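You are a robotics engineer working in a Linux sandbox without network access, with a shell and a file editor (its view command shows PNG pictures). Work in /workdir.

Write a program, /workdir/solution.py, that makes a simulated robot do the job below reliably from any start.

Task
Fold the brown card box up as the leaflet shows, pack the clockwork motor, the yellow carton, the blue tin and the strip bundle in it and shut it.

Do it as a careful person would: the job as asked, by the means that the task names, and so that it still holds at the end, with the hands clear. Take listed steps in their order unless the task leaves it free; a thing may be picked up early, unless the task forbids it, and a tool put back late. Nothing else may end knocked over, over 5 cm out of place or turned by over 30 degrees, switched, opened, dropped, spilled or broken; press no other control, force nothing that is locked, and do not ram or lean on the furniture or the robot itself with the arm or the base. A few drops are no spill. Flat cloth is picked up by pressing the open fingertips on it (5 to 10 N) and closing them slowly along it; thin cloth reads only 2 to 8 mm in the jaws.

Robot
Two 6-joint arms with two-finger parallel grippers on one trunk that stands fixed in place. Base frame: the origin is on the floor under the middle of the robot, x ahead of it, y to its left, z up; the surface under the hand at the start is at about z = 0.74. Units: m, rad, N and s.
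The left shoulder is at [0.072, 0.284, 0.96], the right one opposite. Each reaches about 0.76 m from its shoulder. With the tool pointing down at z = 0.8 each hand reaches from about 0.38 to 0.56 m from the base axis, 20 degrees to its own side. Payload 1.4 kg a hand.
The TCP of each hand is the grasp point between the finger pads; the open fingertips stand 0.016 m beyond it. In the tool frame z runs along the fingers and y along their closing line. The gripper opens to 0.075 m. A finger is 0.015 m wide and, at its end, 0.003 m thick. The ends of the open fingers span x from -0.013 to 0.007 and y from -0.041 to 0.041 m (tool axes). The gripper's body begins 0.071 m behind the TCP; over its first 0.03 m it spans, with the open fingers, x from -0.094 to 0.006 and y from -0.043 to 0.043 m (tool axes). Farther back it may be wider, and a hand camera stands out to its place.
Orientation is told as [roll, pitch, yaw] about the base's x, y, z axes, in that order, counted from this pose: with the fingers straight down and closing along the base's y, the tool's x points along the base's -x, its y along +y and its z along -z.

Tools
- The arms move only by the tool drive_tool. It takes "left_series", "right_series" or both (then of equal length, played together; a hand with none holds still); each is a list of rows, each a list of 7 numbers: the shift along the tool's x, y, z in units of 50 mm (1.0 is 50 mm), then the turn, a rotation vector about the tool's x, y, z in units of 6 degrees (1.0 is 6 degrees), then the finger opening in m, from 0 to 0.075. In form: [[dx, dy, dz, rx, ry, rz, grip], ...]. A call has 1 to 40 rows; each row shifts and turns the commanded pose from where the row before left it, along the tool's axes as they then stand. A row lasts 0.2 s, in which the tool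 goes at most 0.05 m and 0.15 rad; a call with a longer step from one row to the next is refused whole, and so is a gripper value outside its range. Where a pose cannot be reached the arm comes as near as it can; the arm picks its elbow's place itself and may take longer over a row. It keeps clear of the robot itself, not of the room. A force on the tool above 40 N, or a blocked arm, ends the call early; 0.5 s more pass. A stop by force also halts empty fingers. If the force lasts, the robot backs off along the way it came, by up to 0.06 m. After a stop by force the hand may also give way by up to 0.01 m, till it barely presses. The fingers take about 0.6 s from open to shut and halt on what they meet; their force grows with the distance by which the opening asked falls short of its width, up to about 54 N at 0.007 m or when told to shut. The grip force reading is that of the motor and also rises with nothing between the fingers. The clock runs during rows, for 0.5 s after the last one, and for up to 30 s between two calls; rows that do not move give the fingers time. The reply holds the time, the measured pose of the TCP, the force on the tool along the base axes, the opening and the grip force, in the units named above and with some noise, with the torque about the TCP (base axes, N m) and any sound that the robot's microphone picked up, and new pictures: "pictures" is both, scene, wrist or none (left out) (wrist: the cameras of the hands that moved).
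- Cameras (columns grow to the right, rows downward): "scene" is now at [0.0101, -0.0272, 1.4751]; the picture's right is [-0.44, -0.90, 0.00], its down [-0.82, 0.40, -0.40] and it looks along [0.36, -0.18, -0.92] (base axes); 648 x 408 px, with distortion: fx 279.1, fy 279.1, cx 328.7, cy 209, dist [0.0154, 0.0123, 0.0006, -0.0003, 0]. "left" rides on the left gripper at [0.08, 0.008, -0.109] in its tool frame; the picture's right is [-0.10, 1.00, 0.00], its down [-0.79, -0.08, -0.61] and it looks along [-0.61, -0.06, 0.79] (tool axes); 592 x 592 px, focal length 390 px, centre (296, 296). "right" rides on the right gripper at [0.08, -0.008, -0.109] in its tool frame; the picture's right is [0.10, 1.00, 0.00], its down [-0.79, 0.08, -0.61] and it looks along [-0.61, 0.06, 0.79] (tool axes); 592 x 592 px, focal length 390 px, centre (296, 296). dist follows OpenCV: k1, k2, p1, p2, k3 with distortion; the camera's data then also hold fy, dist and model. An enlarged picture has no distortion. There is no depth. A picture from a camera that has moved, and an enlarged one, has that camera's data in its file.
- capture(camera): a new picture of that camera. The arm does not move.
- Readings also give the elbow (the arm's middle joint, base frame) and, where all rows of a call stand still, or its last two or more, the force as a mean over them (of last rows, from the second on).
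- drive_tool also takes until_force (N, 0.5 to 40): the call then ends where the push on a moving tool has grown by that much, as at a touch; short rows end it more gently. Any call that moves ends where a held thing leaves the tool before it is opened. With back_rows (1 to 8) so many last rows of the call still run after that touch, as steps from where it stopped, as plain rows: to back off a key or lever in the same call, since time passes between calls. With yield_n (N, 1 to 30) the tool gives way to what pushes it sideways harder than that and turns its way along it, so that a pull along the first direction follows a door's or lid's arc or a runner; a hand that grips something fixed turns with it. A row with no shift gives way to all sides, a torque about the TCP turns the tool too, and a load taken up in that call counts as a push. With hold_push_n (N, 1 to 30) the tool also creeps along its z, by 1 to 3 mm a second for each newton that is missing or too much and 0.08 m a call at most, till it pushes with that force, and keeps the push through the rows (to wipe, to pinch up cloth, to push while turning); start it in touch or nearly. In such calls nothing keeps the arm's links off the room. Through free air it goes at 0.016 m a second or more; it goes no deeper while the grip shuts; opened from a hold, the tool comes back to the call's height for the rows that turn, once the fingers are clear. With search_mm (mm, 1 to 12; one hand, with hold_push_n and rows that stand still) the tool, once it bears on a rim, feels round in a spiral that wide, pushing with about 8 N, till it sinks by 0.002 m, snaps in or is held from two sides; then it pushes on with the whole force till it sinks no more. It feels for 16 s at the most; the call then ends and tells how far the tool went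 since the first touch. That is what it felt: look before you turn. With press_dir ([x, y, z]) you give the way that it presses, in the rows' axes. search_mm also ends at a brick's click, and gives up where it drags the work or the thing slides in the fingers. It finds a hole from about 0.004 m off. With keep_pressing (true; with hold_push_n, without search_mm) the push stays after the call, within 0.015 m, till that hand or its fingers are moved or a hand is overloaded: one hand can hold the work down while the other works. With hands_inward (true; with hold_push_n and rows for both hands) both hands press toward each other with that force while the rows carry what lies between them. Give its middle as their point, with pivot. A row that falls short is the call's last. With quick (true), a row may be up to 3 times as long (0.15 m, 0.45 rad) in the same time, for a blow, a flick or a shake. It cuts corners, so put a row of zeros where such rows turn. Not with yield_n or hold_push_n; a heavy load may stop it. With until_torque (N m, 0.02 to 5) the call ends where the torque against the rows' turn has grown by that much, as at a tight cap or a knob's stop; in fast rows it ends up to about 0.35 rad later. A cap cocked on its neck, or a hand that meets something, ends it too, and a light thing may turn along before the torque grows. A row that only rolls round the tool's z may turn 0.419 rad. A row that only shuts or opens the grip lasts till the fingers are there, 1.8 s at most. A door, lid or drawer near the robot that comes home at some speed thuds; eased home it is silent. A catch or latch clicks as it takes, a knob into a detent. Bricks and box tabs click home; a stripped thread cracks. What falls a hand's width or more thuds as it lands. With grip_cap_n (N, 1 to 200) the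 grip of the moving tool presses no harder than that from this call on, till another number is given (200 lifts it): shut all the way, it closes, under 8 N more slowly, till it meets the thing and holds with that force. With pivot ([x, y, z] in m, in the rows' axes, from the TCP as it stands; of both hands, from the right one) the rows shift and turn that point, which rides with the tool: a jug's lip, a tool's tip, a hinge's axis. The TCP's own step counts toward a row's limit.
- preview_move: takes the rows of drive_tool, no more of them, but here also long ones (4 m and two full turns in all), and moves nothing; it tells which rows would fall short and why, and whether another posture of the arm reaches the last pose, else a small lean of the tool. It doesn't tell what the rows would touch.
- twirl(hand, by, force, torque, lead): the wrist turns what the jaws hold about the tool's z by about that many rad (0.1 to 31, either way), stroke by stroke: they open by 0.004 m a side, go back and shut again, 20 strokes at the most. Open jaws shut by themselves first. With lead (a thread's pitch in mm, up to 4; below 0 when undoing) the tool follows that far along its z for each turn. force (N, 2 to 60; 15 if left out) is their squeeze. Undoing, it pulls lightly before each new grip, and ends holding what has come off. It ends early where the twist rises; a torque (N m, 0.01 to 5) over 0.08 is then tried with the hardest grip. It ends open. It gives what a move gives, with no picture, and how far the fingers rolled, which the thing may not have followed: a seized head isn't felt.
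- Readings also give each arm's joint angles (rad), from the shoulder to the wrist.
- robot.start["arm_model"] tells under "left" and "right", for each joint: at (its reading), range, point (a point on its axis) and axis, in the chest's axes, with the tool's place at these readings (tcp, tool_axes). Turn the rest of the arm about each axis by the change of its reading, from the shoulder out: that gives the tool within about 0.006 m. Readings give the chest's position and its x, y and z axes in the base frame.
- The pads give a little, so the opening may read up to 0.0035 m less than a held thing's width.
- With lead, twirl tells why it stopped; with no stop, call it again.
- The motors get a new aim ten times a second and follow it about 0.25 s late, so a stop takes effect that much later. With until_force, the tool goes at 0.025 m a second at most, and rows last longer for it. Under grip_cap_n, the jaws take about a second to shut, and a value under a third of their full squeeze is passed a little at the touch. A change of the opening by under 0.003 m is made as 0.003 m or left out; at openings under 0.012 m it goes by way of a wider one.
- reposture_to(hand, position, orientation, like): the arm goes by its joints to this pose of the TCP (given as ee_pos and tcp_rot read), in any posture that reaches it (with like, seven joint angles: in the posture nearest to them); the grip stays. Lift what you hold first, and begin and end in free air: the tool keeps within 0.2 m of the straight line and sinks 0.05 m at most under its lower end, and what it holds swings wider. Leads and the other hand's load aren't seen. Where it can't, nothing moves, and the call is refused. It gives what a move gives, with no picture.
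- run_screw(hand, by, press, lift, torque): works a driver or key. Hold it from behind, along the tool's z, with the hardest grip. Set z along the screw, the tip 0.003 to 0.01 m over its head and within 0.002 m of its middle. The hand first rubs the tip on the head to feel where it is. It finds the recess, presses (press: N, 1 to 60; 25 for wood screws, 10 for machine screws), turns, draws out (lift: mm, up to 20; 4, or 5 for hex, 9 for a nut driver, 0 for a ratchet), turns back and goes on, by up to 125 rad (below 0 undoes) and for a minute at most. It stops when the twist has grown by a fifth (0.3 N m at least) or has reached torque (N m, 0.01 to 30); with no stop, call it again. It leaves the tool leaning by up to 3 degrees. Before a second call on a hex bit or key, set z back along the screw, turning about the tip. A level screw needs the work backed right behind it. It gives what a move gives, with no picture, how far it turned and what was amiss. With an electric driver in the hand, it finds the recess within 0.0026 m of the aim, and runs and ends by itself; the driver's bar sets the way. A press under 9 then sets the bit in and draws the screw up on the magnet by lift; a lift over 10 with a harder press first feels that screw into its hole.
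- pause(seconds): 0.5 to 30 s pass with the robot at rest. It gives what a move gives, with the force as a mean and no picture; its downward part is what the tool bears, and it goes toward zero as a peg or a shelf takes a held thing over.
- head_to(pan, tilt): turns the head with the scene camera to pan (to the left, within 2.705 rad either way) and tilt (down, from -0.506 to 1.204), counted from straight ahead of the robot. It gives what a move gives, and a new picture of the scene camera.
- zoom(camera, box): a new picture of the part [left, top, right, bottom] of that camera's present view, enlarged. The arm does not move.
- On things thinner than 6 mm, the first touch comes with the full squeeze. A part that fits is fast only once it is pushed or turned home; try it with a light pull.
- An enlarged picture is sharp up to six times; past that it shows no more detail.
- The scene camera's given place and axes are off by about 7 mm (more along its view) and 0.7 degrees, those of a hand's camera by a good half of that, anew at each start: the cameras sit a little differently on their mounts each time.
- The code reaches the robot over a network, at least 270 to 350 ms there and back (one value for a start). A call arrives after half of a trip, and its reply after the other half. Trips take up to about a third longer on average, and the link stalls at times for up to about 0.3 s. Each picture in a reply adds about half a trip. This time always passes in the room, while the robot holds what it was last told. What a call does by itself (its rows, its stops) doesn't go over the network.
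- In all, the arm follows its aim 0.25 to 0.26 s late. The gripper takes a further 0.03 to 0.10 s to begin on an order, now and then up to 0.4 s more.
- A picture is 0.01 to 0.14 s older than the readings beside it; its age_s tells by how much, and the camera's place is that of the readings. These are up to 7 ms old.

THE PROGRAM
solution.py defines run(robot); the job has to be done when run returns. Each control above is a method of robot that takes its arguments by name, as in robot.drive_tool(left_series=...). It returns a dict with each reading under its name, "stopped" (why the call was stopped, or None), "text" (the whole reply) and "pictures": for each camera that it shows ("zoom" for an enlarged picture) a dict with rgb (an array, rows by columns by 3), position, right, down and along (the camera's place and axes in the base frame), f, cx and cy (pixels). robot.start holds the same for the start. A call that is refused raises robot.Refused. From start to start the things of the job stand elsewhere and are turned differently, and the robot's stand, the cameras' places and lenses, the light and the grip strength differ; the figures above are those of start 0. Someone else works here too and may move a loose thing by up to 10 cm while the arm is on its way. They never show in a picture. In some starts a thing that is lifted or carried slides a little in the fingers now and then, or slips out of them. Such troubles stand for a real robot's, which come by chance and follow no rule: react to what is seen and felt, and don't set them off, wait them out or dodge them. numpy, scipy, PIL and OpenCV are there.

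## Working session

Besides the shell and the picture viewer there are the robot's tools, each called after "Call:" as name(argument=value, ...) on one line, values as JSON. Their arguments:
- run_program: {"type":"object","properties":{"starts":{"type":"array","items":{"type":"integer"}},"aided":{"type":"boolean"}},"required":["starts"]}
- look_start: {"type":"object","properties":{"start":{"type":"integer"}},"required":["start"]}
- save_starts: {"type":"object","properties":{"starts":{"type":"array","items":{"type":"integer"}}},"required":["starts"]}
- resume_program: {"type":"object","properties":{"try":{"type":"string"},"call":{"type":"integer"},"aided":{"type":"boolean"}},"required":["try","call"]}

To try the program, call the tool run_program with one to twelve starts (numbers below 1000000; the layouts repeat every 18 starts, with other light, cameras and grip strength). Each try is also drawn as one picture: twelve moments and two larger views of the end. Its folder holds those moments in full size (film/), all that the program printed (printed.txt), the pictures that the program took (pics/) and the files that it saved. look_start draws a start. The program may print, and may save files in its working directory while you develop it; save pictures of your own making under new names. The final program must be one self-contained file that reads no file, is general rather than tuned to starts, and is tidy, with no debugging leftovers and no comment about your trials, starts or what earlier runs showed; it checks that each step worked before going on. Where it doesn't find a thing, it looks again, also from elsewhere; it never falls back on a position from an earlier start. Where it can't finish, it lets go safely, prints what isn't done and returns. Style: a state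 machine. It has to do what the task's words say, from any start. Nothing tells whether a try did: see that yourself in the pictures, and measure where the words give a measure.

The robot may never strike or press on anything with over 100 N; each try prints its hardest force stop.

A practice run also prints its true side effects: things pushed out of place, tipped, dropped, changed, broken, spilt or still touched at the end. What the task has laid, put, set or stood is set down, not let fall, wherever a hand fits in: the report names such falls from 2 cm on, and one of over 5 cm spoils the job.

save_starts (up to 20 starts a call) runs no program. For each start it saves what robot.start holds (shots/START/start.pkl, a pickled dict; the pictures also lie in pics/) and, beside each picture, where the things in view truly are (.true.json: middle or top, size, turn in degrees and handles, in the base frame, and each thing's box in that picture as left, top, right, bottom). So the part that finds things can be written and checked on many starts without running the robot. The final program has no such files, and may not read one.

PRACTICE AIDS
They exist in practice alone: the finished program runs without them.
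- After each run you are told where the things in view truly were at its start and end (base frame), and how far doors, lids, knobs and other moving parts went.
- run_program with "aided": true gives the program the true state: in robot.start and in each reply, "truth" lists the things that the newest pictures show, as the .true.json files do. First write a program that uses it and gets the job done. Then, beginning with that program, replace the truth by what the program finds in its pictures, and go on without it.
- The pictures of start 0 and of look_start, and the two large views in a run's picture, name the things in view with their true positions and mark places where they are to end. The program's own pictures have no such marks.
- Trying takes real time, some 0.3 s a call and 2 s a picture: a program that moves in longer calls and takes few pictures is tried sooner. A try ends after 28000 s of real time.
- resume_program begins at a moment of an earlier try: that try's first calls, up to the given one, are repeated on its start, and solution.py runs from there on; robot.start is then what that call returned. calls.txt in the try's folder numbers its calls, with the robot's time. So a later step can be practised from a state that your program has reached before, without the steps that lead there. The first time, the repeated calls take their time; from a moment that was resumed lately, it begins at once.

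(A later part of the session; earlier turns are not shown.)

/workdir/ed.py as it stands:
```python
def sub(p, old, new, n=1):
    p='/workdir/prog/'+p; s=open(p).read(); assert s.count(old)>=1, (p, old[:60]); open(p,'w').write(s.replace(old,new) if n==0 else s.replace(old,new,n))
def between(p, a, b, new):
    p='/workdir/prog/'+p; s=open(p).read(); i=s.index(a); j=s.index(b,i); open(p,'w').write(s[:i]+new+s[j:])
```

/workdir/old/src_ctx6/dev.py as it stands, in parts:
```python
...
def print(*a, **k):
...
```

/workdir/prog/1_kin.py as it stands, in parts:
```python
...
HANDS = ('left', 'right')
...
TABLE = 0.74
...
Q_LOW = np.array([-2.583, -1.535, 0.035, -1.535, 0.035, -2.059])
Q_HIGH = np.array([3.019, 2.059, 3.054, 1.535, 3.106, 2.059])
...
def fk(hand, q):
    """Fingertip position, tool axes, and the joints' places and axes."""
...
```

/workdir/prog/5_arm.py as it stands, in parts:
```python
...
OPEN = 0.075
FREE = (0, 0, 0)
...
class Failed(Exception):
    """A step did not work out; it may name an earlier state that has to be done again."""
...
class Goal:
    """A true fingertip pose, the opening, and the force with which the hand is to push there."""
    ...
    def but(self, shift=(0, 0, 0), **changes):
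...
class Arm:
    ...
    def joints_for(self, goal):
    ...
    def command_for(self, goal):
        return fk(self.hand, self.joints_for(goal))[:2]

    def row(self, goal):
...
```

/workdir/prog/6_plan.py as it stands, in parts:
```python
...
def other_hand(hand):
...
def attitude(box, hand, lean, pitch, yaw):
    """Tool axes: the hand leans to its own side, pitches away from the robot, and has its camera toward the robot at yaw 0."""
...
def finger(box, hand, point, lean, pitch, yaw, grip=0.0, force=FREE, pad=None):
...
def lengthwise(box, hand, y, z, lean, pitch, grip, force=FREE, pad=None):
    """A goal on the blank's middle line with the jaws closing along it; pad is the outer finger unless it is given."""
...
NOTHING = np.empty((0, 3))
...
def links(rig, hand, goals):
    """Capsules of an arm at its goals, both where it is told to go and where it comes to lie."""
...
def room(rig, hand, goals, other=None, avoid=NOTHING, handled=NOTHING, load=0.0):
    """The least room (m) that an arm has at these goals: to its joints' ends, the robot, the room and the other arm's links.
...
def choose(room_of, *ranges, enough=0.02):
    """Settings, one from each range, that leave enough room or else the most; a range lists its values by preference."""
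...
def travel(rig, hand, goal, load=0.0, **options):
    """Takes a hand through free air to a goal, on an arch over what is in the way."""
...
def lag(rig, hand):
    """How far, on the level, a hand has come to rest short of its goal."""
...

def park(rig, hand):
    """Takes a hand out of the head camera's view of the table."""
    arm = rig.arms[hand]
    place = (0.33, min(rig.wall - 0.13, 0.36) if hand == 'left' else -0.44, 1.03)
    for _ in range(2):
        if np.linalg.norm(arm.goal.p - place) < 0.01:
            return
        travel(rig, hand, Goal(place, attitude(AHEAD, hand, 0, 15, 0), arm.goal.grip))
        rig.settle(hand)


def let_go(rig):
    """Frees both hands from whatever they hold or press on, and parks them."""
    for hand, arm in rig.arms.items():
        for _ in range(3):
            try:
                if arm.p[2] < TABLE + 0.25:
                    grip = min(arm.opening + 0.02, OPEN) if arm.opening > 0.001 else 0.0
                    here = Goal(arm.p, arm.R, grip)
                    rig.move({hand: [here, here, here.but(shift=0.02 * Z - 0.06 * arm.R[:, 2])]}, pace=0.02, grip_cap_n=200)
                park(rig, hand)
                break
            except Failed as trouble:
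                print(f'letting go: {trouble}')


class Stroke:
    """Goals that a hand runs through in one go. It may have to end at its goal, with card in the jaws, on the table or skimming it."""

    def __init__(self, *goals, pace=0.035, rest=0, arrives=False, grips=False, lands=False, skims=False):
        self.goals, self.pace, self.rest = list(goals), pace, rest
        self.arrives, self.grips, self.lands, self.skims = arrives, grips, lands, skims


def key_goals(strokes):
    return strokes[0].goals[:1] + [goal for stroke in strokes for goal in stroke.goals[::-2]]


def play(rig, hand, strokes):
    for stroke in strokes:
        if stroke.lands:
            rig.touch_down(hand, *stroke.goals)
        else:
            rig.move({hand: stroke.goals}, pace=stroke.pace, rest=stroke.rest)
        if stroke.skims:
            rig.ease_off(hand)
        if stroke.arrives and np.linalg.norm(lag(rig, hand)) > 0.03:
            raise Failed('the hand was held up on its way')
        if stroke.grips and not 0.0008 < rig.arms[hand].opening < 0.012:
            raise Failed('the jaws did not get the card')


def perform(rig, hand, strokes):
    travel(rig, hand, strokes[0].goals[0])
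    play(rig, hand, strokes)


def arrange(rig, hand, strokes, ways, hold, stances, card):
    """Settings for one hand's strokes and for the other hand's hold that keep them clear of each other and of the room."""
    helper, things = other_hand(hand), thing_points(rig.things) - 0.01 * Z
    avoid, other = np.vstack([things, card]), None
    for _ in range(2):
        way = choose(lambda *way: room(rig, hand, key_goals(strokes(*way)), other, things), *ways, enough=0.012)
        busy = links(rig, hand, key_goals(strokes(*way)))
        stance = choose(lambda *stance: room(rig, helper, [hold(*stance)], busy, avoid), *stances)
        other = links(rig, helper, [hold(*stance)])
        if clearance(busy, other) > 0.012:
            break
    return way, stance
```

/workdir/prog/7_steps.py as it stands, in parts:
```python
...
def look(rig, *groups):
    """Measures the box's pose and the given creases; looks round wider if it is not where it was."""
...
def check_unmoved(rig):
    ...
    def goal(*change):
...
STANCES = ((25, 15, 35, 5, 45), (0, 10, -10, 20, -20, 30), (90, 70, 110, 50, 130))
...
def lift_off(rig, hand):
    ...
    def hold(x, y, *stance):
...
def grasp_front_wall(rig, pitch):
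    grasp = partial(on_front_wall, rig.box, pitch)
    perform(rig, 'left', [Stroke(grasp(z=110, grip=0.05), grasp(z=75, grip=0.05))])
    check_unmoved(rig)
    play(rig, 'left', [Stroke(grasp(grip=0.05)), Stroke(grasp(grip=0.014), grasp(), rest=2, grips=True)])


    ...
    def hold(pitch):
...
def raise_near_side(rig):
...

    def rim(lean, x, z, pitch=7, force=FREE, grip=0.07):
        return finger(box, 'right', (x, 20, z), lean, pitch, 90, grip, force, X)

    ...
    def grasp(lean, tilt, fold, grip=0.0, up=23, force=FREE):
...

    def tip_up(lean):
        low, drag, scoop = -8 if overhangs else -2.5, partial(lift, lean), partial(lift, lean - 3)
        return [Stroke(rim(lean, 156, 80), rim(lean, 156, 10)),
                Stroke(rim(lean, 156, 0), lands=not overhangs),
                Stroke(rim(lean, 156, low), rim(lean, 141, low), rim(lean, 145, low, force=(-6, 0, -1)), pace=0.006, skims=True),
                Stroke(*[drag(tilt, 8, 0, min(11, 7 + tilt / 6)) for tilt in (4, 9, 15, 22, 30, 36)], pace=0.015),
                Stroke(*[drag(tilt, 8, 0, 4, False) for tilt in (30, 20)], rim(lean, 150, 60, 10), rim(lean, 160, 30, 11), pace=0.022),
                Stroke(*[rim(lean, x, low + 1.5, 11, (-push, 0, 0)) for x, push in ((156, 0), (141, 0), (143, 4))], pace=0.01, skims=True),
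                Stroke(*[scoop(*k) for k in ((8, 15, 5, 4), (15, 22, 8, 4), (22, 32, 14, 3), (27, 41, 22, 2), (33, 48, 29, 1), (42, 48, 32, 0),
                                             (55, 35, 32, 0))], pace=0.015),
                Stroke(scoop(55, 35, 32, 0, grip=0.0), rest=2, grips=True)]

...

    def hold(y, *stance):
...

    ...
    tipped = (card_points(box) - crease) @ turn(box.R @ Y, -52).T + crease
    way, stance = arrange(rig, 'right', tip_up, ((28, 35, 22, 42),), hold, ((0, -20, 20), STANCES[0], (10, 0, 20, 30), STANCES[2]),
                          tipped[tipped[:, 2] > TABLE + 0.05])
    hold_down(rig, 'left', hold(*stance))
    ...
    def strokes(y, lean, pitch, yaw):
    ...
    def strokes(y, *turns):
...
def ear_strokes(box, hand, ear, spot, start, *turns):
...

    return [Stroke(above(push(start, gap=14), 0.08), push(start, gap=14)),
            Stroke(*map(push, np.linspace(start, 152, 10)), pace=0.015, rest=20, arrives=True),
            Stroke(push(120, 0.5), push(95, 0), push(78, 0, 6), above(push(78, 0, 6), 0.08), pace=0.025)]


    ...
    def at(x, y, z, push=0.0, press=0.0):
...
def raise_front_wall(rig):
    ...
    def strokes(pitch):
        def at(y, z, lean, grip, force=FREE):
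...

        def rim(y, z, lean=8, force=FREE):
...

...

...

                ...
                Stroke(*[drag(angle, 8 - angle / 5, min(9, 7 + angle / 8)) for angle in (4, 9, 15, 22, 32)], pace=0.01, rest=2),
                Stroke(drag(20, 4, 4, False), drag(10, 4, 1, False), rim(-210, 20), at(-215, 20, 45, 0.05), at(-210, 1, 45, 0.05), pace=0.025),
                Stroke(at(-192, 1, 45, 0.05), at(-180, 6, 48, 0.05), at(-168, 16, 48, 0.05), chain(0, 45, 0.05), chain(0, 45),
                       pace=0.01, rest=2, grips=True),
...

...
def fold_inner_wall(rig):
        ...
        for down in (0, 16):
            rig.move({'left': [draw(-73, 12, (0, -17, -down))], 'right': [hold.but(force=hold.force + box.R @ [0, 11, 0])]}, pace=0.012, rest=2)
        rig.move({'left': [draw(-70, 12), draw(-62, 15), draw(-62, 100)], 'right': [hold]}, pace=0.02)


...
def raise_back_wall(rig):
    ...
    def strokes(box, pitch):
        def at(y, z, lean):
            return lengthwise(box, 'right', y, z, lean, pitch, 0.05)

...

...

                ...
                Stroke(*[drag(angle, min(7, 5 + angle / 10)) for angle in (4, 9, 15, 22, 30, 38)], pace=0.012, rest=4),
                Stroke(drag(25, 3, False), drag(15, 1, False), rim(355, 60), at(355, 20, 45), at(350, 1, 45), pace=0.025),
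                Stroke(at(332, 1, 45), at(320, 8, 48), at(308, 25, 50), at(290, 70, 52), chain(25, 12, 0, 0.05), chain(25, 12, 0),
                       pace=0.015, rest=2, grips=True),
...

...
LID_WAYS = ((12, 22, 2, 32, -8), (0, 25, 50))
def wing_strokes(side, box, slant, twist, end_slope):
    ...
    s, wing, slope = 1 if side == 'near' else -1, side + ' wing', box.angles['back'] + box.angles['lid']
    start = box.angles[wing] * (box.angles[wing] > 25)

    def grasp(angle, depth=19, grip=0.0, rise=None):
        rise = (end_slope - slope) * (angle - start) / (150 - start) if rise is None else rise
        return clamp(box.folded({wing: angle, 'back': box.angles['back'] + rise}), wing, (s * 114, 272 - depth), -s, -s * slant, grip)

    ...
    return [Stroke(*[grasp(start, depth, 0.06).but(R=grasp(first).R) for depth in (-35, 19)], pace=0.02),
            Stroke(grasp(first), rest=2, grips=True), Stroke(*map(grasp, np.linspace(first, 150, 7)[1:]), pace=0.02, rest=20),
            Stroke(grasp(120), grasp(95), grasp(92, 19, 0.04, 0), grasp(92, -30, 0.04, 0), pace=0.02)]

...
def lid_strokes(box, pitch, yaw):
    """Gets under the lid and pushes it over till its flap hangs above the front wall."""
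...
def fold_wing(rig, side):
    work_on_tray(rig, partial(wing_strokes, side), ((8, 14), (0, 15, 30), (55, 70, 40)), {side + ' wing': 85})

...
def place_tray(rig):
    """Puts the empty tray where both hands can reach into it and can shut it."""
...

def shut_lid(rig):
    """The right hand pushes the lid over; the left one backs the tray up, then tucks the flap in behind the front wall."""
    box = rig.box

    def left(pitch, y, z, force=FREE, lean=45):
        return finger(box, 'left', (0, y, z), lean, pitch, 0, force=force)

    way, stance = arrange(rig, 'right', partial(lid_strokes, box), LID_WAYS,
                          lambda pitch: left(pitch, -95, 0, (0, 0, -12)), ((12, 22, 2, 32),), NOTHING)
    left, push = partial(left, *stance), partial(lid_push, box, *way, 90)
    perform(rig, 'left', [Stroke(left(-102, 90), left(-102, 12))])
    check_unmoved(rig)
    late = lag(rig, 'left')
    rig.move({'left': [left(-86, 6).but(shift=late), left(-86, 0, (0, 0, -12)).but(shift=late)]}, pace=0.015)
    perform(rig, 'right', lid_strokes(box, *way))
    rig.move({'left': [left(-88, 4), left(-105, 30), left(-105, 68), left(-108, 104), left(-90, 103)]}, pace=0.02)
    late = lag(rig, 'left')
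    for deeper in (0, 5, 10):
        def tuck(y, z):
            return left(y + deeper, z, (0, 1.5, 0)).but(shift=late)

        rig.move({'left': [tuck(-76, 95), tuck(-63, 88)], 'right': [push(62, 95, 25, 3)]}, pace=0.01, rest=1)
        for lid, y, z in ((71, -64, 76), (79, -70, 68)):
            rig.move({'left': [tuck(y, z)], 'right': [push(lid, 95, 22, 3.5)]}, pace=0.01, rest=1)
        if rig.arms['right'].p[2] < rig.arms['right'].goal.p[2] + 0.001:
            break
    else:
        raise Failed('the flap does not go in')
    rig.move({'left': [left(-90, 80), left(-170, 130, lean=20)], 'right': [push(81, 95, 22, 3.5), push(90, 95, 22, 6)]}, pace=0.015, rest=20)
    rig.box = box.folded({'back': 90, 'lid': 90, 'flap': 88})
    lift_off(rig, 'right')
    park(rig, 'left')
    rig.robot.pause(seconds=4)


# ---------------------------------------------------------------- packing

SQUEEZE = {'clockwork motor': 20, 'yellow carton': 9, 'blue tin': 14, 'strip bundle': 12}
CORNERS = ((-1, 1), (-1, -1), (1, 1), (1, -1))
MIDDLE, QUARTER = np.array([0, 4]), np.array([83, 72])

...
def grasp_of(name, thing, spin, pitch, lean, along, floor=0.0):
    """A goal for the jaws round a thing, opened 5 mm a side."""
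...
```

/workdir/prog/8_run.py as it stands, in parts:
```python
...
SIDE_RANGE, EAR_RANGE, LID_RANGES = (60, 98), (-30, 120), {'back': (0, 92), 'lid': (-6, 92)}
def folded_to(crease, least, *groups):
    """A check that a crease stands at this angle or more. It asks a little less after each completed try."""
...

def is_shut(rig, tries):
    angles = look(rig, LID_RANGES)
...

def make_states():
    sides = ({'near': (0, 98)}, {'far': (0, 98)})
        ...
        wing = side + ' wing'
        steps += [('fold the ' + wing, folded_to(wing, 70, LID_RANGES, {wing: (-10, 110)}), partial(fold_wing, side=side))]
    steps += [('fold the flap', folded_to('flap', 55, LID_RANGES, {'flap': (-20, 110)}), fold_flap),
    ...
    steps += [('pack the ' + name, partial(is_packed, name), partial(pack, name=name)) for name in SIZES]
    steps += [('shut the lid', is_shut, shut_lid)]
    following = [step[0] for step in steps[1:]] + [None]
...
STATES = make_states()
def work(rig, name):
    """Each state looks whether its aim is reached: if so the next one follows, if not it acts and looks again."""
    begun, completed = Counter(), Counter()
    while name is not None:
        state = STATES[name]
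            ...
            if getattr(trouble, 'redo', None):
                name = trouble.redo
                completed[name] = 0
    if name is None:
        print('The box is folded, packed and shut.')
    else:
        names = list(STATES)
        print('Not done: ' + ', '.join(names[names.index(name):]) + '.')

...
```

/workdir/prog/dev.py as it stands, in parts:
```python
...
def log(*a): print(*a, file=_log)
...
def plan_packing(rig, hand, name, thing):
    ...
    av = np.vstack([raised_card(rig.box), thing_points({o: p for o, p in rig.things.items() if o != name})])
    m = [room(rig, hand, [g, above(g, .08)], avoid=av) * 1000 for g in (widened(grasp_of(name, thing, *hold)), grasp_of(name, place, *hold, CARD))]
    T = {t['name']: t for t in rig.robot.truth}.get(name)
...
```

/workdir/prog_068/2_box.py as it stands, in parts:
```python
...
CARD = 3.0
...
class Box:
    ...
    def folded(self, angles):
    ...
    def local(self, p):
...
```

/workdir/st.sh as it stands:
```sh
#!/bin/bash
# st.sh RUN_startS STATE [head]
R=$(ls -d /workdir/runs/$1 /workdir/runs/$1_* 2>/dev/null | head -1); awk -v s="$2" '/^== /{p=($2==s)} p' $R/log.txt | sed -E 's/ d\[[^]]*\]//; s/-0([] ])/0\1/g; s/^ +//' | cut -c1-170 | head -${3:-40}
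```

View /workdir/runs/073_start27/pics/000_scene.png

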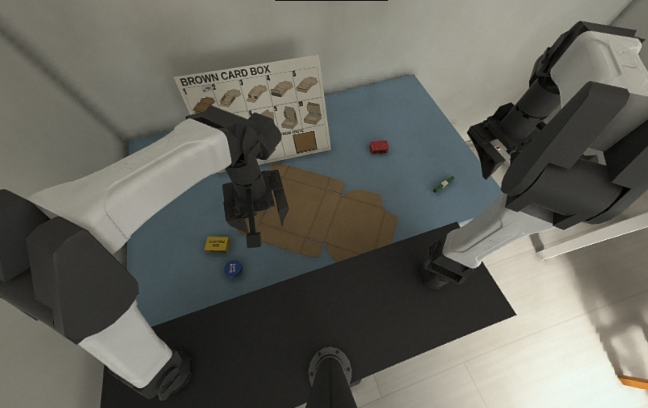

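```bash
cd /workdir && ./st.sh 073_start26 22 60 | sed -n '13,32p' | cut -c1-150; for s in 18 20 22 24 25 26 28; do grep -B1 '== end' runs/073_start$s/log.txt | head -1 | cut -c1-100;  ./st.sh 073_start$s 22 60 | grep -E 'l\[.*r\[' | head -3 | cut -c1-130 | sed -E 's/F\[[^]]*\]//g; s/^. [0-9]+ //'; done
```

```text
. 517 l[-4 -92 101]e[0 -2 -3]F[0 0 0] | 1 -5 1 
. 518 l[-5 -63 89]e[0 -2 0]F[0 2 0] r[1 6 96]e[1 8 -7]F[0 -2 -2] | 1 -5 1 FL115
. 519 l[-7 -65 77]e[-1 -2 0]F[0 2 0] r[1 2 88]e[1 9 -2]F[0 -3 -4] | 1 -5 1 LID69 FWG88 FL120
. 520 l[-5 -68 65]e[1 0 -4]F[0 1 1] r[1 -2 79]e[1 10 2]F[0 -3 -5] | 1 -5 1 LID76 FL118
. 521 l[-7 -61 87]e[-2 -5 -2]F[0 2 0] r[1 3 91]e[1 4 -13]F[0 -1 0] | 1 -5 1 FBE89 BW86 LID73 FL115
. 522 l[-7 -61 78]e[-2 -4 1]F[0 3 -1] r[2 0 87]e[2 8 -3]F[0 -2 -3] | 1 -5 1 LID75 FL119
. 523 l[-6 -65 65]e[-1 -2 -4]F[1 1 1] r[3 -3 79]e[3 8 1]F[0 -2 -5] | 1 -5 1 LID81
. 524 l[-7 -59 86]e[-2 -7 -3]F[0 3 0] r[2 2 92]e[2 4 -12]F[0 -1 0] | 0 -4 1 LID73
. 525 l[-7 -59 78]e[-2 -6 1]F[0 3 -1] r[3 0 87]e[3 7 -3]F[0 -2 -3] | 0 -4 1 LID75 FL123
. 526 l[-6 -62 65]e[-1 -4 -4]F[0 2 1] r[3 -4 80]e[3 7 3]F[0 -2 -5] | 0 -4 1 LID80
!FAIL shut the lid the flap does not go in
. 527 l[5 -103 123]e[2 0 -4]F[0 0 1] | 0 -4 1 LID84 FL93
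~ 528 l[189 -264 291]e[0 3 1]F[0 0 0] | 0 -4 1 
s l 0 -3 1 -> -1 -1 1
. 530 r[-5 17 146]e[1 2 -3]F[0 0 1] | 0 -4 1 
~ 531 r[-77 479 290]e[-2 0 0]F[0 0 0] | 0 -4 1 
s r 2 0 0 -> 1 0 -1
look 533 [422.  42. 160.] BW90 LID92 m0 | 1 1 1 LID84
  look 606 [434. -28. 170.] BW92 LID86 m0 | 0 -1 -0 BW89
l[-8 -65 94]e[-2 -2 5] r[2 9 96]e[2 10 -8] | 1 -6 -2 FL112
l[-8 -66 78]e[-2 -2 1] r[2 4 88]e[2 12 -2] | 1 -6 -2 LID69 NWG88 FL118
l[-6 -72 66]e[0 -2 -3] r[3 1 79]e[3 13 1] | 1 -6 -2 LID76 FL114
  look 471 [430.  32. 166.] BW92 LID86 m0 | -0 0 -1 LID92
l[-7 -63 92]e[-2 -2 3] r[3 9 95]e[3 10 -8] | 1 -1 -1 FL109
l[-8 -64 77]e[-3 -2 0] r[3 4 86]e[3 11 -5] | 1 -1 -1 LID71 FWG88 FL115
l[-6 -71 66]e[-1 -2 -3] r[3 1 75]e[3 12 -3] | 1 -1 -1 LID79 FL109
  look 485 [426.  19. 163.] BW92 LID92 m0 | -1 -1 1 LID92
l[-7 -61 90]e[-2 -1 0] r[0 6 95]e[0 8 -9] | -1 -5 1 FL117
l[-6 -62 79]e[-2 -1 2] r[0 1 86]e[0 9 -4] | -1 -5 1 LID67 FWG88 NWG88 FL122
l[-5 -68 69]e[0 -1 0] r[0 -3 77]e[0 9 -1] | -1 -5 1 LID74 FL118
  look 509 [429.  31. 170.] BW92 LID86 m0 | 2 -1 -0 LID92
l[-5 -64 93]e[-2 -2 4] r[2 8 94]e[2 9 -10] | 3 -2 -1 FL104
l[-6 -66 78]e[-2 -2 1] r[3 3 83]e[3 10 -7] | 3 -2 -1 LID73 NWG88 FL109
l[-4 -71 69]e[0 -2 0] r[2 1 74]e[2 12 -5] | 3 -2 -1 LID81 FL97
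  look 488 [425.  29. 164.] BW92 LID92 m0 | 0 -1 -0 LID92
l[-7 -63 90]e[-1 -1 1] r[2 11 94]e[2 12 -9] | 0 -4 0 FL113
l[-6 -65 76]e[-1 -3 -1] r[3 7 86]e[3 14 -5] | 0 -4 0 LID70 FL117
l[-5 -70 66]e[1 -1 -3] r[3 4 77]e[3 15 -1] | 0 -4 0 LID77 FWG88 FL113
  look 533 [422.  42. 160.] BW90 LID92 m0 | 1 1 1 LID84
l[-5 -63 89]e[0 -2 0] r[1 6 96]e[1 8 -7] | 1 -5 1 FL115
l[-7 -65 77]e[-1 -2 0] r[1 2 88]e[1 9 -2] | 1 -5 1 LID69 FWG88 FL120
l[-5 -68 65]e[1 0 -4] r[1 -2 79]e[1 10 2] | 1 -5 1 LID76 FL118
  look 498 [422.  16. 161.] BW92 LID88 m0 | 1 -3 -0 LID92
l[-5 -63 87]e[0 -1 -2] r[1 8 96]e[1 10 -8] | 1 -6 0 FL115
l[-6 -64 77]e[-1 -1 0] r[2 3 87]e[2 11 -4] | 1 -6 0 LID68 FL120
l[-4 -69 67]e[1 0 -2] r[2 1 78]e[2 12 1] | 1 -6 0 LID75 FL117
```

```bash
cd /workdir && for s in 18 20 21 22 24 25 26 27 28 33 34; do echo "$s: $(./st.sh 073_start$s 9 100 | grep -oE '(FW|WT|IW)-?[0-9]+|click' | tail -7 | tr '\n' ' ') || $(./st.sh 073_start$s 10 30 | grep -E '^\.|click' | sed -n '2,6p' | sed -E 's/^. [0-9]+ //; s/\| [-0-9]+ [-0-9]+ [-0-9/]+//' | tr '\n' ';' | cut -c1-220) || $(awk '/^== 11/{p=1} p' runs/073_start$s/log.txt | grep -oE ' (FW|WT|IW)-?[0-9]+' | tr -d '\n' | cut -c1-80)"; done
```

```text
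18: click click IW98 FW88 WT95 IW93 WT81  || l[1 -77 62]e[0 -1 4]F[0 0 -7]  ;l[4 -77 60]e[3 -1 2]F[0 0 -29]  WT90 IW89;l[1 -79 76]e[1 -4 -9]F[0 0 2]  ; ||  IW91 FW90 IW89 IW91 WT88 IW93
20: IW98 FW90 WT94 IW94 FW90 WT81 IW98  || l[2 -75 59]e[3 1 1]F[-1 0 -7]  ;l[3 -75 57]e[3 2 -1]F[0 1 -28]  WT90 IW89;l[0 -78 79]e[0 -3 -6]F[0 0 2]  ; ||  IW91 WT88 IW93
21: IW102 FW92 WT2 IW105 FW90 WT79 IW100  || l[1 -75 62]e[4 3 4]F[-1 0 -7]  WT81 IW98;# heard: click, click;l[3 -75 58]e[5 3 0]F[0 -1 -28]  WT88 IW91;l[3 -75 81]e[3 0 -4]F[0 0 1]  ; ||  WT90 IW89
22: click FW85 WT26 IW91 FW90 WT81 IW99  || l[2 -75 61]e[2 1 3]F[0 0 -7]  ;l[3 -77 57]e[4 -1 -1]F[1 0 -28]  WT91 IW88;l[2 -78 77]e[2 -3 -8]F[0 0 2]  ; ||  IW90 WT90 IW92 WT88 IW94
24: click FW92 WT30 IW86 FW90 WT80 IW99  || l[1 -75 60]e[2 0 2]F[0 0 -7]  ;l[3 -77 58]e[3 -2 0]F[1 0 -28]  WT89 IW90;l[2 -75 83]e[2 0 -2]F[0 0 1]  ; ||  IW92 WT87 IW94 WT85
25: click FW88 WT94 IW96 FW90 WT80 IW99  || l[3 -75 60]e[2 1 2]F[0 0 -7]  ;l[4 -77 57]e[3 -1 -1]F[1 0 -28]  WT90 IW90;l[2 -77 81]e[2 -2 -4]F[0 0 1]  ; ||  IW92 WT88 IW94 WT86
26: WT80 IW101 FW90 WT89 IW17 FW90 WT80  || l[3 -75 59]e[3 1 1]F[-1 0 -6]  IW98;# heard: click, click;l[3 -75 58]e[4 1 0]F[0 1 -28]  WT90 IW90;l[2 -79 80]e[2 -4 -5]F[0 0 2]  ; ||  IW92 WT87 IW94 WT86 IW96
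27: IW98 FW91 WT95 IW94 FW90 WT83 IW96  || l[3 -76 60]e[2 -1 2]F[-1 0 -7]  ;l[3 -75 58]e[3 0 0]F[0 0 -28]  ;l[0 -76 77]e[0 -1 -8]F[0 0 2]  ; ||  WT85 IW94
28: click click FW88 WT92 IW98 FW90 WT80  || l[1 -77 57]e[1 -2 -1]F[0 0 -6]  ;l[1 -76 55]e[1 -1 -3]F[0 0 -27]  WT91 IW88;l[1 -76 81]e[1 -1 -4]F[0 0 1]  ; ||  IW90 WT89 IW92 WT88 IW94 WT86
33: click FW84 WT36 IW83 FW90 WT80 IW99  || l[4 -75 61]e[2 2 3]F[-1 0 -7]  ;l[5 -76 58]e[3 1 0]F[0 0 -28]  WT92 IW87;l[3 -76 78]e[3 -1 -7]F[0 0 2]  ; ||  IW89 WT90 IW92 WT88 IW94 WT86 IW95 WT84
34: IW101 FW92 WT94 IW94 FW90 WT79 IW100  || l[2 -75 61]e[2 0 3]F[0 0 -7]  ;# heard: click, click;l[4 -77 58]e[3 -2 0]F[1 -1 -28]  WT90 IW90;l[1 -76 82]e[1 -1 -3]F[0 0 1]  ; ||  IW92 WT87 IW93 WT85 IW96
```

```bash
cd /workdir && python3 - <<'E'
from ed import *
sub('5_arm.py', '''        return fk(self.hand, self.joints_for(goal))[:2]
''', '''        """Where a joint would pass its end, the fingertips keep their place and the hand gives up some of its attitude."""
        q = self.joints_for(goal)
        within = np.clip(q, Q_LOW + 0.005, Q_HIGH - 0.005)
        if (q != within).any() and np.abs(q - within).max() < 0.35:
            q = self.joints_for(goal.but(R=fk(self.hand, within)[1] @ fk(self.hand, q)[1].T @ goal.R))
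            q = np.clip(q, Q_LOW + 0.005, Q_HIGH - 0.005)
        return fk(self.hand, q)[:2]
''')
between('6_plan.py', "def let_go(rig):", "def key_goals", '''def let_go(rig):
    """Frees both hands from whatever they hold or press on, and parks them."""
    def here(hand):
        arm = rig.arms[hand]
        return Goal(arm.p, arm.R, min(arm.opening + 0.02, OPEN) if arm.opening > 0.001 else 0.0)

    def withdraw(hand):
        start = rig.arms[hand].goal

        def clear(back, up, ahead):
            return start.but(shift=up * Z + ahead * X - back * start.R[:, 2], force=FREE)

        if start.p[2] < TABLE + 0.25:
            other = links(rig, other_hand(hand), [rig.arms[other_hand(hand)].goal])
            way = choose(lambda *way: room(rig, hand, [clear(*way)], other), (0.06, 0.03, 0), (0.02, 0.05, 0.08), (0, 0.02), enough=0.005)
            rig.move({hand: [clear(*way)]}, pace=0.02)
        park(rig, hand)

    def relax():
        rig.move({hand: [here(hand)] for hand in HANDS}, pace=0.02, rest=1, grip_cap_n=200)

    waiting = [relax] + [partial(withdraw, hand) for hand in HANDS]
    for _ in range(3):
        for move in list(waiting):
            try:
                move()
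                waiting.remove(move)
            except Failed as trouble:
                print(f'letting go: {trouble}')


class Stroke:
    """Goals that a hand runs through in one go. It may have to end within some way of its goal, with card in the jaws,
    on the table or skimming it."""

    def __init__(self, *goals, pace=0.035, rest=0, within=np.inf, grips=False, lands=False, skims=False):
        self.goals, self.pace, self.rest = list(goals), pace, rest
        self.within, self.grips, self.lands, self.skims = within, grips, lands, skims


''')
sub('6_plan.py', '''        if stroke.arrives and np.linalg.norm(lag(rig, hand)) > 0.03:
            raise Failed('the hand was held up on its way')
''', '''        check_arrival(rig, hand, stroke.within)
''')
sub('6_plan.py', '''def park(rig, hand):''', '''def check_arrival(rig, hand, within=0.016):
    if np.linalg.norm(rig.arms[hand].goal.p - rig.arms[hand].p) > within:
        raise Failed('the hand was held up on its way')


def park(rig, hand):''')
sub('6_plan.py', '''    travel(rig, hand, strokes[0].goals[0])
    play(rig, hand, strokes)
''', '''    """Goes to the strokes' start and plays them; the first stroke leads through free air."""
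    travel(rig, hand, strokes[0].goals[0])
    check_arrival(rig, hand, 0.022)
    play(rig, hand, strokes[:1])
    check_arrival(rig, hand)
    play(rig, hand, strokes[1:])
''')
sub('7_steps.py', "rest=20, arrives=True", "rest=20, within=0.035")
sub('7_steps.py', "[Stroke(grasp(grip=0.05)), Stroke(", "[Stroke(grasp(grip=0.05), pace=0.025, within=0.014), Stroke(")
# scoop pitch
sub('7_steps.py', "def rim(lean, x, z, pitch=7, force=FREE, grip=0.07):", "def rim(lean, x, z, pitch, force=FREE, grip=0.07):")
between('7_steps.py', "    def tip_up(lean):", "                Stroke(*[scoop(", '''    def tip_up(lean, slope):
        low, drag, scoop, first = -8 if overhangs else -2.5, partial(lift, lean), partial(lift, lean - 3), min(slope, 7)
        return [Stroke(rim(lean, 156, 80, first), rim(lean, 156, 10, first)),
                Stroke(rim(lean, 156, 0, first), lands=not overhangs),
                Stroke(*[rim(lean, x, low, first, force) for x, force in ((156, FREE), (141, FREE), (145, (-6, 0, -1)))], pace=0.006, skims=True),
                Stroke(*[drag(tilt, 8, 0, min(11, 7 + tilt / 6)) for tilt in (4, 9, 15, 22, 30, 36)], pace=0.015),
                Stroke(*[drag(tilt, 8, 0, 4, False) for tilt in (30, 20)], rim(lean, 150, 60, slope), rim(lean, 157, 30, slope), pace=0.022),
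                Stroke(*[rim(lean, x, low + 1.5, slope, (-push, 0, 0)) for x, push in ((156, 0), (141, 0), (143, 4))], pace=0.01, skims=True),
''')
sub('7_steps.py', "way, stance = arrange(rig, 'right', tip_up, ((28, 35, 22, 42),), hold, ((0, -20, 20), STANCES[0], (10, 0, 20, 30), STANCES[2]),\n                          tipped[tipped[:, 2] > TABLE + 0.05])",
 "way, stance = arrange(rig, 'right', tip_up, ((28, 35, 22, 42), (11, 9, 7, 5, 3)), hold,\n                          ((0, -20, 20), STANCES[0], (10, 0, 20, 30), STANCES[2]), tipped[tipped[:, 2] > TABLE + 0.05], 0.006)")
sub('6_plan.py', "def arrange(rig, hand, strokes, ways, hold, stances, card):", "def arrange(rig, hand, strokes, ways, hold, stances, card, enough=0.012):")
sub('6_plan.py', "other, things), *ways, enough=0.012)", "other, things), *ways, enough=enough)")
# wings
sub('7_steps.py', "(angle - start) / (150 - start)", "(angle - start) / (158 - start)")
sub('7_steps.py', "np.linspace(first, 150, 7)[1:]), pace=0.02, rest=20)", "np.linspace(first, 158, 7)[1:]), pace=0.02, rest=45)")
sub('7_steps.py', "start = box.angles[wing] * (box.angles[wing] > 25)", "start = min(box.angles[wing], 88) * (box.angles[wing] > 25)")
sub('7_steps.py', "{side + ' wing': 85})", "{side + ' wing': 90})")
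between('7_steps.py', "def shut_lid(rig):", "# ---------------------------------------------------------------- packing", '''def shut_lid(rig):
    """The right hand pushes the lid over; the left one backs the tray up, then tucks the flap in behind the front wall."""
    place_tray(rig)
    box, right = rig.box, rig.arms['right']

    def left(pitch, y, z, force=FREE, lean=45):
        return finger(box, 'left', (0, y, z), lean, pitch, 0, force=force)

    way, stance = arrange(rig, 'right', partial(lid_strokes, box), LID_WAYS,
                          lambda pitch: left(pitch, -95, 0, (0, 0, -12)), ((12, 22, 2, 32),), NOTHING)
    left, push = partial(left, *stance), partial(lid_push, box, *way, 90)
    perform(rig, 'left', [Stroke(left(-104, 90), left(-104, 12), pace=0.025)])
    check_unmoved(rig)
    late = lag(rig, 'left')
    rig.move({'left': [left(-86, 6).but(shift=late), left(-86, 0, (0, 0, -12)).but(shift=late)]}, pace=0.015)
    perform(rig, 'right', lid_strokes(box, *way))
    if right.p[2] > right.goal.p[2] + 0.002:
        raise Failed('a wing does not go into the tray', 'fold the near wing')
    rig.move({'left': [left(-88, 4), left(-105, 30), left(-105, 68)]}, pace=0.02)
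    for deeper in (0, 5, 10):
        def tuck(y, z):
            return left(y + deeper, z, (0, 1.5, 0)).but(shift=late)

        rig.move({'left': [left(-108, 104), left(-90, 103)], 'right': [push(62, 95, 25, 3)]}, pace=0.02)
        late = lag(rig, 'left')
        rig.move({'left': [tuck(-76, 95), tuck(-63, 88)]}, pace=0.01, rest=1)
        for lid, y, z in ((71, -64, 76), (79, -70, 68)):
            rig.move({'left': [tuck(y, z)], 'right': [push(lid, 95, 22, 3.5)]}, pace=0.01, rest=1)
        rig.move({'left': [left(-90, 80), left(-120, 100)], 'right': [push(81, 95, 22, 3.5), push(86, 95, 22, 4)]}, pace=0.015, rest=1)
        if right.p[2] < right.goal.p[2] + 0.01:
            break
    else:
        raise Failed('the flap does not go in')
    rig.move({'left': [left(-170, 130, lean=20)], 'right': [push(90, 95, 22, 6)]}, pace=0.015, rest=20)
    rig.box = box.folded({'back': 90, 'lid': 90, 'flap': 88})
    lift_off(rig, 'right')
    park(rig, 'left')


def press_lid(rig):
    """Presses the lid's front down and feels that it lies level with the walls."""
    def press(z, force, *stance):
        return finger(rig.box, 'right', (0, -35, z), *stance, force=(0, 0, -force))

    stance = choose(lambda *stance: room(rig, 'right', [press(130, 0, *stance), press(58, 7, *stance)]), (10, 20, 30), *STANCES[1:])
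    perform(rig, 'right', [Stroke(press(130, 0, *stance), press(90, 0, *stance)),
                           Stroke(press(60, 2, *stance), press(57, 7, *stance), pace=0.012, rest=15)])
    height = rig.box.local(rig.arms['right'].p)[2]
    lift_off(rig, 'right')
    if height > 68:
        raise Failed('the lid does not go right down')
    rig.robot.pause(seconds=4)


''')
between('8_run.py', "def is_shut", "def make_states", '''def lid_is_down(rig, tries):
    angles = look(rig, LID_RANGES)
    return angles['back'] > 80 and angles['back'] + angles['lid'] > 167


def lid_is_home(rig, tries):
    if not lid_is_down(rig, tries):
        raise Failed('the lid has sprung open', 'shut the lid')
    return tries > 0


def wing_is_up(wing, rig, tries):
    return folded_to(wing, 72, LID_RANGES, {wing: (-10, 110)})(rig, tries) and tries > 0


''')
sub('8_run.py', "folded_to(wing, 70, LID_RANGES, {wing: (-10, 110)})", "partial(wing_is_up, wing)")
sub('8_run.py', "steps += [('shut the lid', is_shut, shut_lid)]", "steps += [('shut the lid', lid_is_down, shut_lid), ('press the lid home', lid_is_home, press_lid)]")
sub('8_run.py', '''                name = trouble.redo
                completed[name] = 0
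''', '''                for earlier in names[names.index(trouble.redo):names.index(name) + 1]:
                    completed[earlier] = 0
                name = trouble.redo
''')
sub('8_run.py', "    begun, completed = Counter(), Counter()\n", "    names, begun, completed = list(STATES), Counter(), Counter()\n")
sub('8_run.py', "        names = list(STATES)\n", "")
E
python3 sumlog.py 073 | grep -vE 'choose|^$' | grep -E 'FAIL|passed its limit|start' | cut -c1-150 | head -50
```

```text
##### 073_start18
##### 073_start20
##### 073_start21
##### 073_start22
##### 073_start24
##### 073_start25
##### 073_start26
##### 073_start27
##### 073_start28
##### 073_start31
##### 073_start33
##### 073_start34
```

```bash
cd /workdir && cat > fails.sh <<'E'
#!/bin/bash
# fails.sh RUNNO : failures with the two moves before each (states < 21)
for R in /workdir/runs/$1_start*; do echo "## $(basename $R) $(grep -c '^== end' $R/log.txt) $(tail -1 $R/printed.txt | cut -c1-60) $(grep '^== [0-9]' $R/log.txt | tail -1 | grep -oE 't[0-9]+$')"
awk -v N=${2:-2} -v M=${3:-99} '/^== /{st=$2} /!FAIL|!EXC|leant/{ if (st<M) {for(i=N;i>=1;i--) if (b[(n-i+1)%9]!="") print "   " b[(n-i+1)%9]; print st ":" $0} ; next} /^ +[.~] /{n++; b[n%9]=$0}' $R/log.txt | sed -E 's/-0([] ])/0\1/g; s/ +/ /g; s/a move was cut short: //; s/the force on the tool passed its limit//' | cut -c1-${W:-140} | head -${H:-12}; done
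E
chmod +x fails.sh; ./fails.sh 073 3 18 | grep -v 'near side' | head -60
```

```text
## 073_start18 1 The box is folded, packed and shut. t1214
 . 365 r[0 230 153]e[0 -31 -5]F[0 0 1]o40.7 | 0 -1 0 LID33
 . 366 r[-5 334 21]e[0 1 1]F[0 0 0]o49.8 | 0 -2 0 LID24
 . 367 r[3 268 127]e[1 0 -1]F[0 0 0] | 0 -2 0 
13: !FAIL raise the back wall the jaws did not get the card
## 073_start20 1 The box is folded, packed and shut. t1006
## 073_start21 1 Not done: shut the lid. t1046
## 073_start22 1 The box is folded, packed and shut. t1076
## 073_start24 1 The box is folded, packed and shut. t1132
 . 201 l[-9 -106 67]e[-9 54 6]F[0 1 0]o40.3 | 1 0 0 
 . 202 l[-5 -194 20]e[-1 -1 0]F[0 1 -1]o50.2 | 1 0 0 
 . 203 l[-4 -166 24]e[1 -6 -1]F[-1 4 -2] | -1 7 0 
8: !FAIL raise the front wall the jaws did not get the card
## 073_start25 1 The box is folded, packed and shut. t1042
 . 213 l[1 -77 4]e[6 -1 -1]F[-1 0 0]o8.4 | 1 -1 -1 FS88 IW109
 . 214 l[-5 -91 15]e[0 1 -2]F[0 0 1]o40.5 | 1 -1 -1 
 . 215 l[-7 -88 14]e[0 0 0]F[0 0 0]o40.5 r[-16 56 9]e[0 0 0]F[0 0 0] | 1 -3 -1 WT73 IW106
9: !FAIL fold the inner wall stopped in row 10 (right hand):  at 40 N (the readings are from after the stop); the commanded pose is now the 
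## 073_start26 1 The box is folded, packed and shut. t1134
 . 201 l[0 -144 60]e[0 15 -1]F[0 7 -1]o40.3 | 1 1 0 FW9 WT38 IW15
 . 202 l[-7 -194 23]e[-2 -1 3]F[-1 2 -2]o49.9 | 1 1 0 FW1 WT16 IW1
 . 203 l[-10 -184 23]e[0 0 0]F[0 0 0]o49.9 | 1 1 0 
8: !FAIL raise the front wall stopped in row 4 (left hand):  at 40 N (the readings are from after the stop); the commanded pose is now the m
## 073_start27 1 Not done: shut the lid. t1045
## 073_start28 1 The box is folded, packed and shut. t1080
 . 82 r[74 24 139]e[7 8 -8]F[-10 -1 -4]o70.7 | -14 0 0/32 FS32 NS9 FW2 BW10
 . 83 r[125 15 41]e[-1 -1 2]F[0 0 -1]o69.9 | 1 1 1/1 FS1 NS1 BW-0
 . 84 r[125 15 34]e[0 0 0]F[0 0 0]o69.9 | 1 1 1/1 
 . 105 r[74 29 136]e[7 13 -12]F[-10 -1 -4]o69.7 | -15 -1 -0/33 FS33 NS8 BW10
 . 106 r[126 16 42]e[-1 0 2]F[-1 -2 -3]o69.0 | 0 0 1/1 FS1 NS1 BW-0
 . 107 r[121 15 15]e[0 0 0]F[0 0 0]o69.0 | 0 0 1/1 
 . 129 r[75 28 134]e[9 12 -13]F[-10 -1 -3]o69.7 | -14 -1 -0/32 FS32 NS8 BW10
 . 130 r[126 16 42]e[0 0 2]F[-1 -2 -3]o69.0 | 0 -1 1/1 FS1 NS1 BW-0
 . 131 r[124 15 25]e[0 0 0]F[0 0 0]o69.0 | 0 -1 1/1 
## 073_start33 1 Not done: shut the lid. t1084
 . 304 r[-3 240 158]e[-3 -21 0]F[0 -3 -1]o40.6 | 0 1 1 LID37 FL4
 . 305 r[-4 334 24]e[0 1 4]F[-1 -3 -4]o50.2 | 0 1 1 LID11 FL1
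 . 306 r[-5 322 25]e[0 0 0]F[0 0 0]o50.4 | -2 0 1 
13: !FAIL raise the back wall stopped in row 4 (right hand):  at 52 N (the readings are from after the stop); the commanded pose is now the 
## 073_start34 1 Not done: pack the strip bundle, shut the lid. t1158
 . 96 r[69 26 138]e[3 10 -9]F[-9 -1 -3]o70.6 | -16 1 1/32 FS32 NS8 FW2 BW10
 . 97 r[124 15 44]e[-2 0 5]F[-1 -2 -4]o69.8 | -1 2 1/1 FS1 NS1 BW-0
 . 98 r[124 15 37]e[0 0 0]F[0 0 0]o69.8 | -1 2 1/1 
```

```bash
cd /workdir && ./st.sh 073_start25 9 60 | grep -E 'r\[|FAIL' | cut -c1-150 | head -12; for s in 20 21 22 24 26 27 28 33 34; do ./st.sh 073_start$s 9 60 | grep -E 'l\[.*r\[' | sed -n 2p | cut -c1-110; done; grep -c ODD runs/073_start*/log.txt | tr '\n' ' '; grep -h "hardest" runs/073_start*/printed.txt
```

```text
~ 195 r[-14 57 97]e[1 1 2]F[0 0 -1] | 2 -2 -1 
. 196 r[-17 55 24]e[-2 -1 3]F[0 0 -1] | 2 -2 -1 
. 198 r[-15 56 9]e[0 1 4]F[0 0 -19] | 2 -2 -1 
. 215 l[-7 -88 14]e[0 0 0]F[0 0 0]o40.5 r[-16 56 9]e[0 0 0]F[0 0 0] | 1 -3 -1 WT73 IW106
!FAIL fold the inner wall a move was cut short: stopped in row 10 (right hand): the force on the tool passed its limit at 40 N (the readings are from 
. 219 r[-7 94 68]e[8 5 -11]F[0 0 3] | 1 -2 -1 
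~ 220 r[151 411 300]e[4 -5 10]F[-2 0 -5] | 1 -2 -1 
~ 223 r[-16 57 98]e[-1 1 2]F[0 0 -1] | 1 -2 -1 
. 224 r[-17 55 24]e[-2 0 4]F[0 0 -1] | 1 -2 -1 
. 226 r[-14 57 9]e[1 1 4]F[0 0 -19] | 1 -2 -1 
. 235 l[-8 -91 17]e[-3 1 1]F[1 -17 0]o41.6 r[-13 58 9]e[2 3 3]F[0 11 -19] | 1 -2 -1 WT79
. 236 l[-7 -92 8]e[-2 1 -8]F[2 -18 -13]o41.4 r[-13 58 8]e[2 3 3]F[0 11 -19] | 1 -2 -1 WT81 IW100
. 219 l[-5 -91 7]e[0 2 -9]F[1 -18 -12]o41.3 r[-16 59 5]e[-1 4 -1]F[0 11 -17] | 1 -1 0 
. 229 l[-3 -92 8]e[2 1 -8]F[1 -18 -13]o40.8 r[-16 50 2]e[-1 9 -4]F[1 10 -17] | 0 0 0 WT79 IW102
. 234 l[-5 -95 9]e[0 -2 -7]F[1 -18 -13]o41.6 r[-15 55 12]e[0 -1 6]F[0 11 -19] | -2 -4 -1 WT81 IW100
. 255 l[-12 -85 9]e[-7 7 -7]F[2 -19 -12]o41.3 r[-11 59 2]e[4 4 -3]F[0 11 -16] | 1 3 1 WT80 IW100
. 254 l[-6 -87 7]e[-2 6 -9]F[1 -18 -12]o41.0 r[-9 48 2]e[6 7 -4]F[0 11 -17] | 0 -2 0 WT80 IW101
. 236 l[-3 -79 8]e[1 14 -8]F[0 -19 -12]o41.4 r[-19 46 5]e[-4 5 -1]F[1 11 -17] | 1 1 0 
. 232 l[-2 -97 6]e[3 -5 -10]F[1 -18 -13]o41.5 r[-9 63 1]e[6 7 -4]F[0 10 -17] | 0 -8 -1 WT80 IW100
. 218 l[-7 -93 8]e[-2 0 -8]F[1 -18 -13]o40.8 r[-15 56 2]e[0 0 -4]F[0 12 -15] | -1 -2 -1 WT80 IW100
. 286 l[-6 -94 9]e[-1 -2 -7]F[2 -18 -12]o41.4 r[-10 44 5]e[5 3 -1]F[-1 10 -18] | 0 -3 0 WT79 IW101
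runs/073_start18/log.txt:0 runs/073_start20/log.txt:0 runs/073_start21/log.txt:0 runs/073_start22/log.txt:0 runs/073_start24/log.txt:0 runs/073_start25/log.txt:0 runs/073_start26/log.txt:0 runs/073_start27/log.txt:5 runs/073_start28/log.txt:0 runs/073_start31/log.txt:0 runs/073_start33/log.txt:0 runs/073_start34/log.txt:0 
```

```bash
cd /workdir && python3 - <<'E'
from ed import *
sub('7_steps.py', "hold.but(force=hold.force + box.R @ [0, 11, 0])", "hold.but(force=box.R @ [0, 11, -14])")
sub('7_steps.py', "at(-215, 20, 45, 0.05), at(-210, 1, 45, 0.05), pace=0.025)", "at(-215, 20, 45, 0.05), at(-210, 4.5, 45, 0.05), pace=0.025)")
sub('7_steps.py', "Stroke(at(-192, 1, 45, 0.05), at(-180, 6, 48, 0.05),", "Stroke(at(-192, 4.5, 45, 0.05), at(-180, 8, 48, 0.05),")
sub('7_steps.py', "return lengthwise(box, 'right', y, z, lean, pitch, 0.05)", "return lengthwise(box, 'right', y, z, lean, pitch, 0.066)")
sub('7_steps.py', "rim(355, 60), at(355, 20, 45), at(350, 1, 45), pace=0.025)", "rim(358, 70), at(358, 70, 45), at(350, 7, 45), pace=0.025)")
sub('7_steps.py', "Stroke(at(332, 1, 45), at(320, 8, 48),", "Stroke(at(332, 7, 45), at(320, 12, 48),")
sub('dev.py', "grasp_of(name, place, *hold, CARD))]", "grasp_of(name, place, *hold, CARD))]")
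E
./mk.sh 99; cat dry.sh; time ./dry.sh 2>&1 | cut -c1-130 | grep -vE '^ +[0-9]+T' | head -70
```

```text
#!/bin/bash
cd /workdir; OMP_NUM_THREADS=1 W=${W:-70} python3 dry.py "$@" 2>&1 | grep -v '^The box' | tr '\n' ' ' | sed -E "s/ +/ /g; s/ ([0-9]+ t[0-9]+ n)/\n\1/g; s/ [0-9.]+s//g; s/'tray': //g"; echo
0 t1017 n389 {} 14T[0.41, 0.14, 170, 8, 30, 55] 17 15T[0.37, 0.1, 155, 8, 0, 55] 24 16T[0.43, -0.1, 160, -15] 25 17T[0.43, -0.035,
1 t966 n366 {} 1:!! {rreach: -23} call 8 14T[0.43, 0.035, 170, 8, 30, 55] 25 15T[0.43, 0.035, 155, 8, 0, 55] 25 17T[0.43, 0.035, 1
2 t1003 n377 {} 14T[0.43, 0.035, 170, 8, 30, 55] 25 15T[0.43, 0.035, 155, 8, 0, 55] 25 17T[0.43, 0.035, 170, 12, 0] 25
3 t991 n372 {} 8:!arrange:lavoid@3 [25] -1 15T[0.43, 0.035, 155, 8, 0, 55] 25 17T[0.43, 0.035, 170, 12, 0] 25 19:!pack left [685. 
4 t963 n358 {} 13T[0.43, 0.14, 170, 25] 23 17T[0.43, 0.07, 165, 12, 0] 17
5 t971 n369 {} 14T[0.43, 0.035, 170, 8, 30, 55] 25 15T[0.43, 0.035, 155, 8, 0, 55] 25 17T[0.43, 0.035, 170, 12, 0] 25
6 t964 n369 {} 14T[0.43, 0.035, 170, 8, 30, 55] 25 15T[0.43, 0.035, 155, 8, 0, 55] 25 17T[0.43, 0.035, 170, 12, 0] 25
7 t968 n366 {} 14T[0.43, 0.035, 170, 8, 30, 55] 25 15T[0.43, 0.035, 155, 8, 0, 55] 25 17T[0.43, 0.035, 170, 12, 0] 25
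8 t973 n370 {} 14T[0.43, 0.035, 170, 8, 30, 55] 25 15T[0.43, 0.035, 155, 8, 0, 55] 25 17T[0.43, 0.035, 170, 12, 0] 25
9 t972 n370 {} 14T[0.43, 0.035, 170, 8, 30, 55] 25 15T[0.43, 0.035, 155, 8, 0, 55] 25 17T[0.43, 0.035, 170, 12, 0] 25
10 t989 n370 {} 14T[0.43, 0.035, 170, 8, 30, 55] 25 15T[0.43, 0.035, 155, 8, 0, 55] 25 17T[0.43, 0.035, 170, 12, 0] 25
11 t962 n368 {} 14T[0.43, 0.035, 170, 8, 30, 55] 25 15T[0.43, 0.035, 155, 8, 0, 55] 25 17T[0.43, 0.035, 170, 12, 0] 25
12 t966 n366 {} 14T[0.43, 0.035, 170, 8, 30, 55] 25 15T[0.43, 0.035, 155, 8, 0, 55] 25 17T[0.43, 0.035, 170, 12, 0] 25
13 t1033 n393 {} 5:!arrange:lleaf@1 [38, 20, 50] -1 14T[0.43, 0.035, 170, 8, 30, 70] 19 15T[0.43, 0.035, 155, 8, 0, 55] 25 17T[0.4
14 t1008 n377 {} 14T[0.43, 0.035, 170, 8, 30, 55] 25 15T[0.43, 0.035, 155, 8, 0, 55] 25 17T[0.43, 0.035, 170, 12, 0] 25
15 t961 n360 {} 15T[0.43, 0.035, 155, 8, 0, 55] 25 17T[0.43, 0.035, 170, 12, 0] 11 21:!pack right [ 297. -243. -63.] None (0, 0, 0
16 t1031 n393 {} 9:!! {lbody: -1} call 180 14T[0.43, 0.035, 170, 8, 30, 55] 25 15T[0.43, 0.035, 155, 8, 0, 55] 25 17T[0.43, 0.035,
17 t973 n369 {} 14T[0.43, 0.035, 170, 8, 30, 55] 25 15T[0.43, 0.035, 155, 8, 0, 55] 25 17T[0.43, 0.035, 170, 12, 0] 25 
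real	3m5.974s
user	5m59.961s
sys	0m0.703s
```

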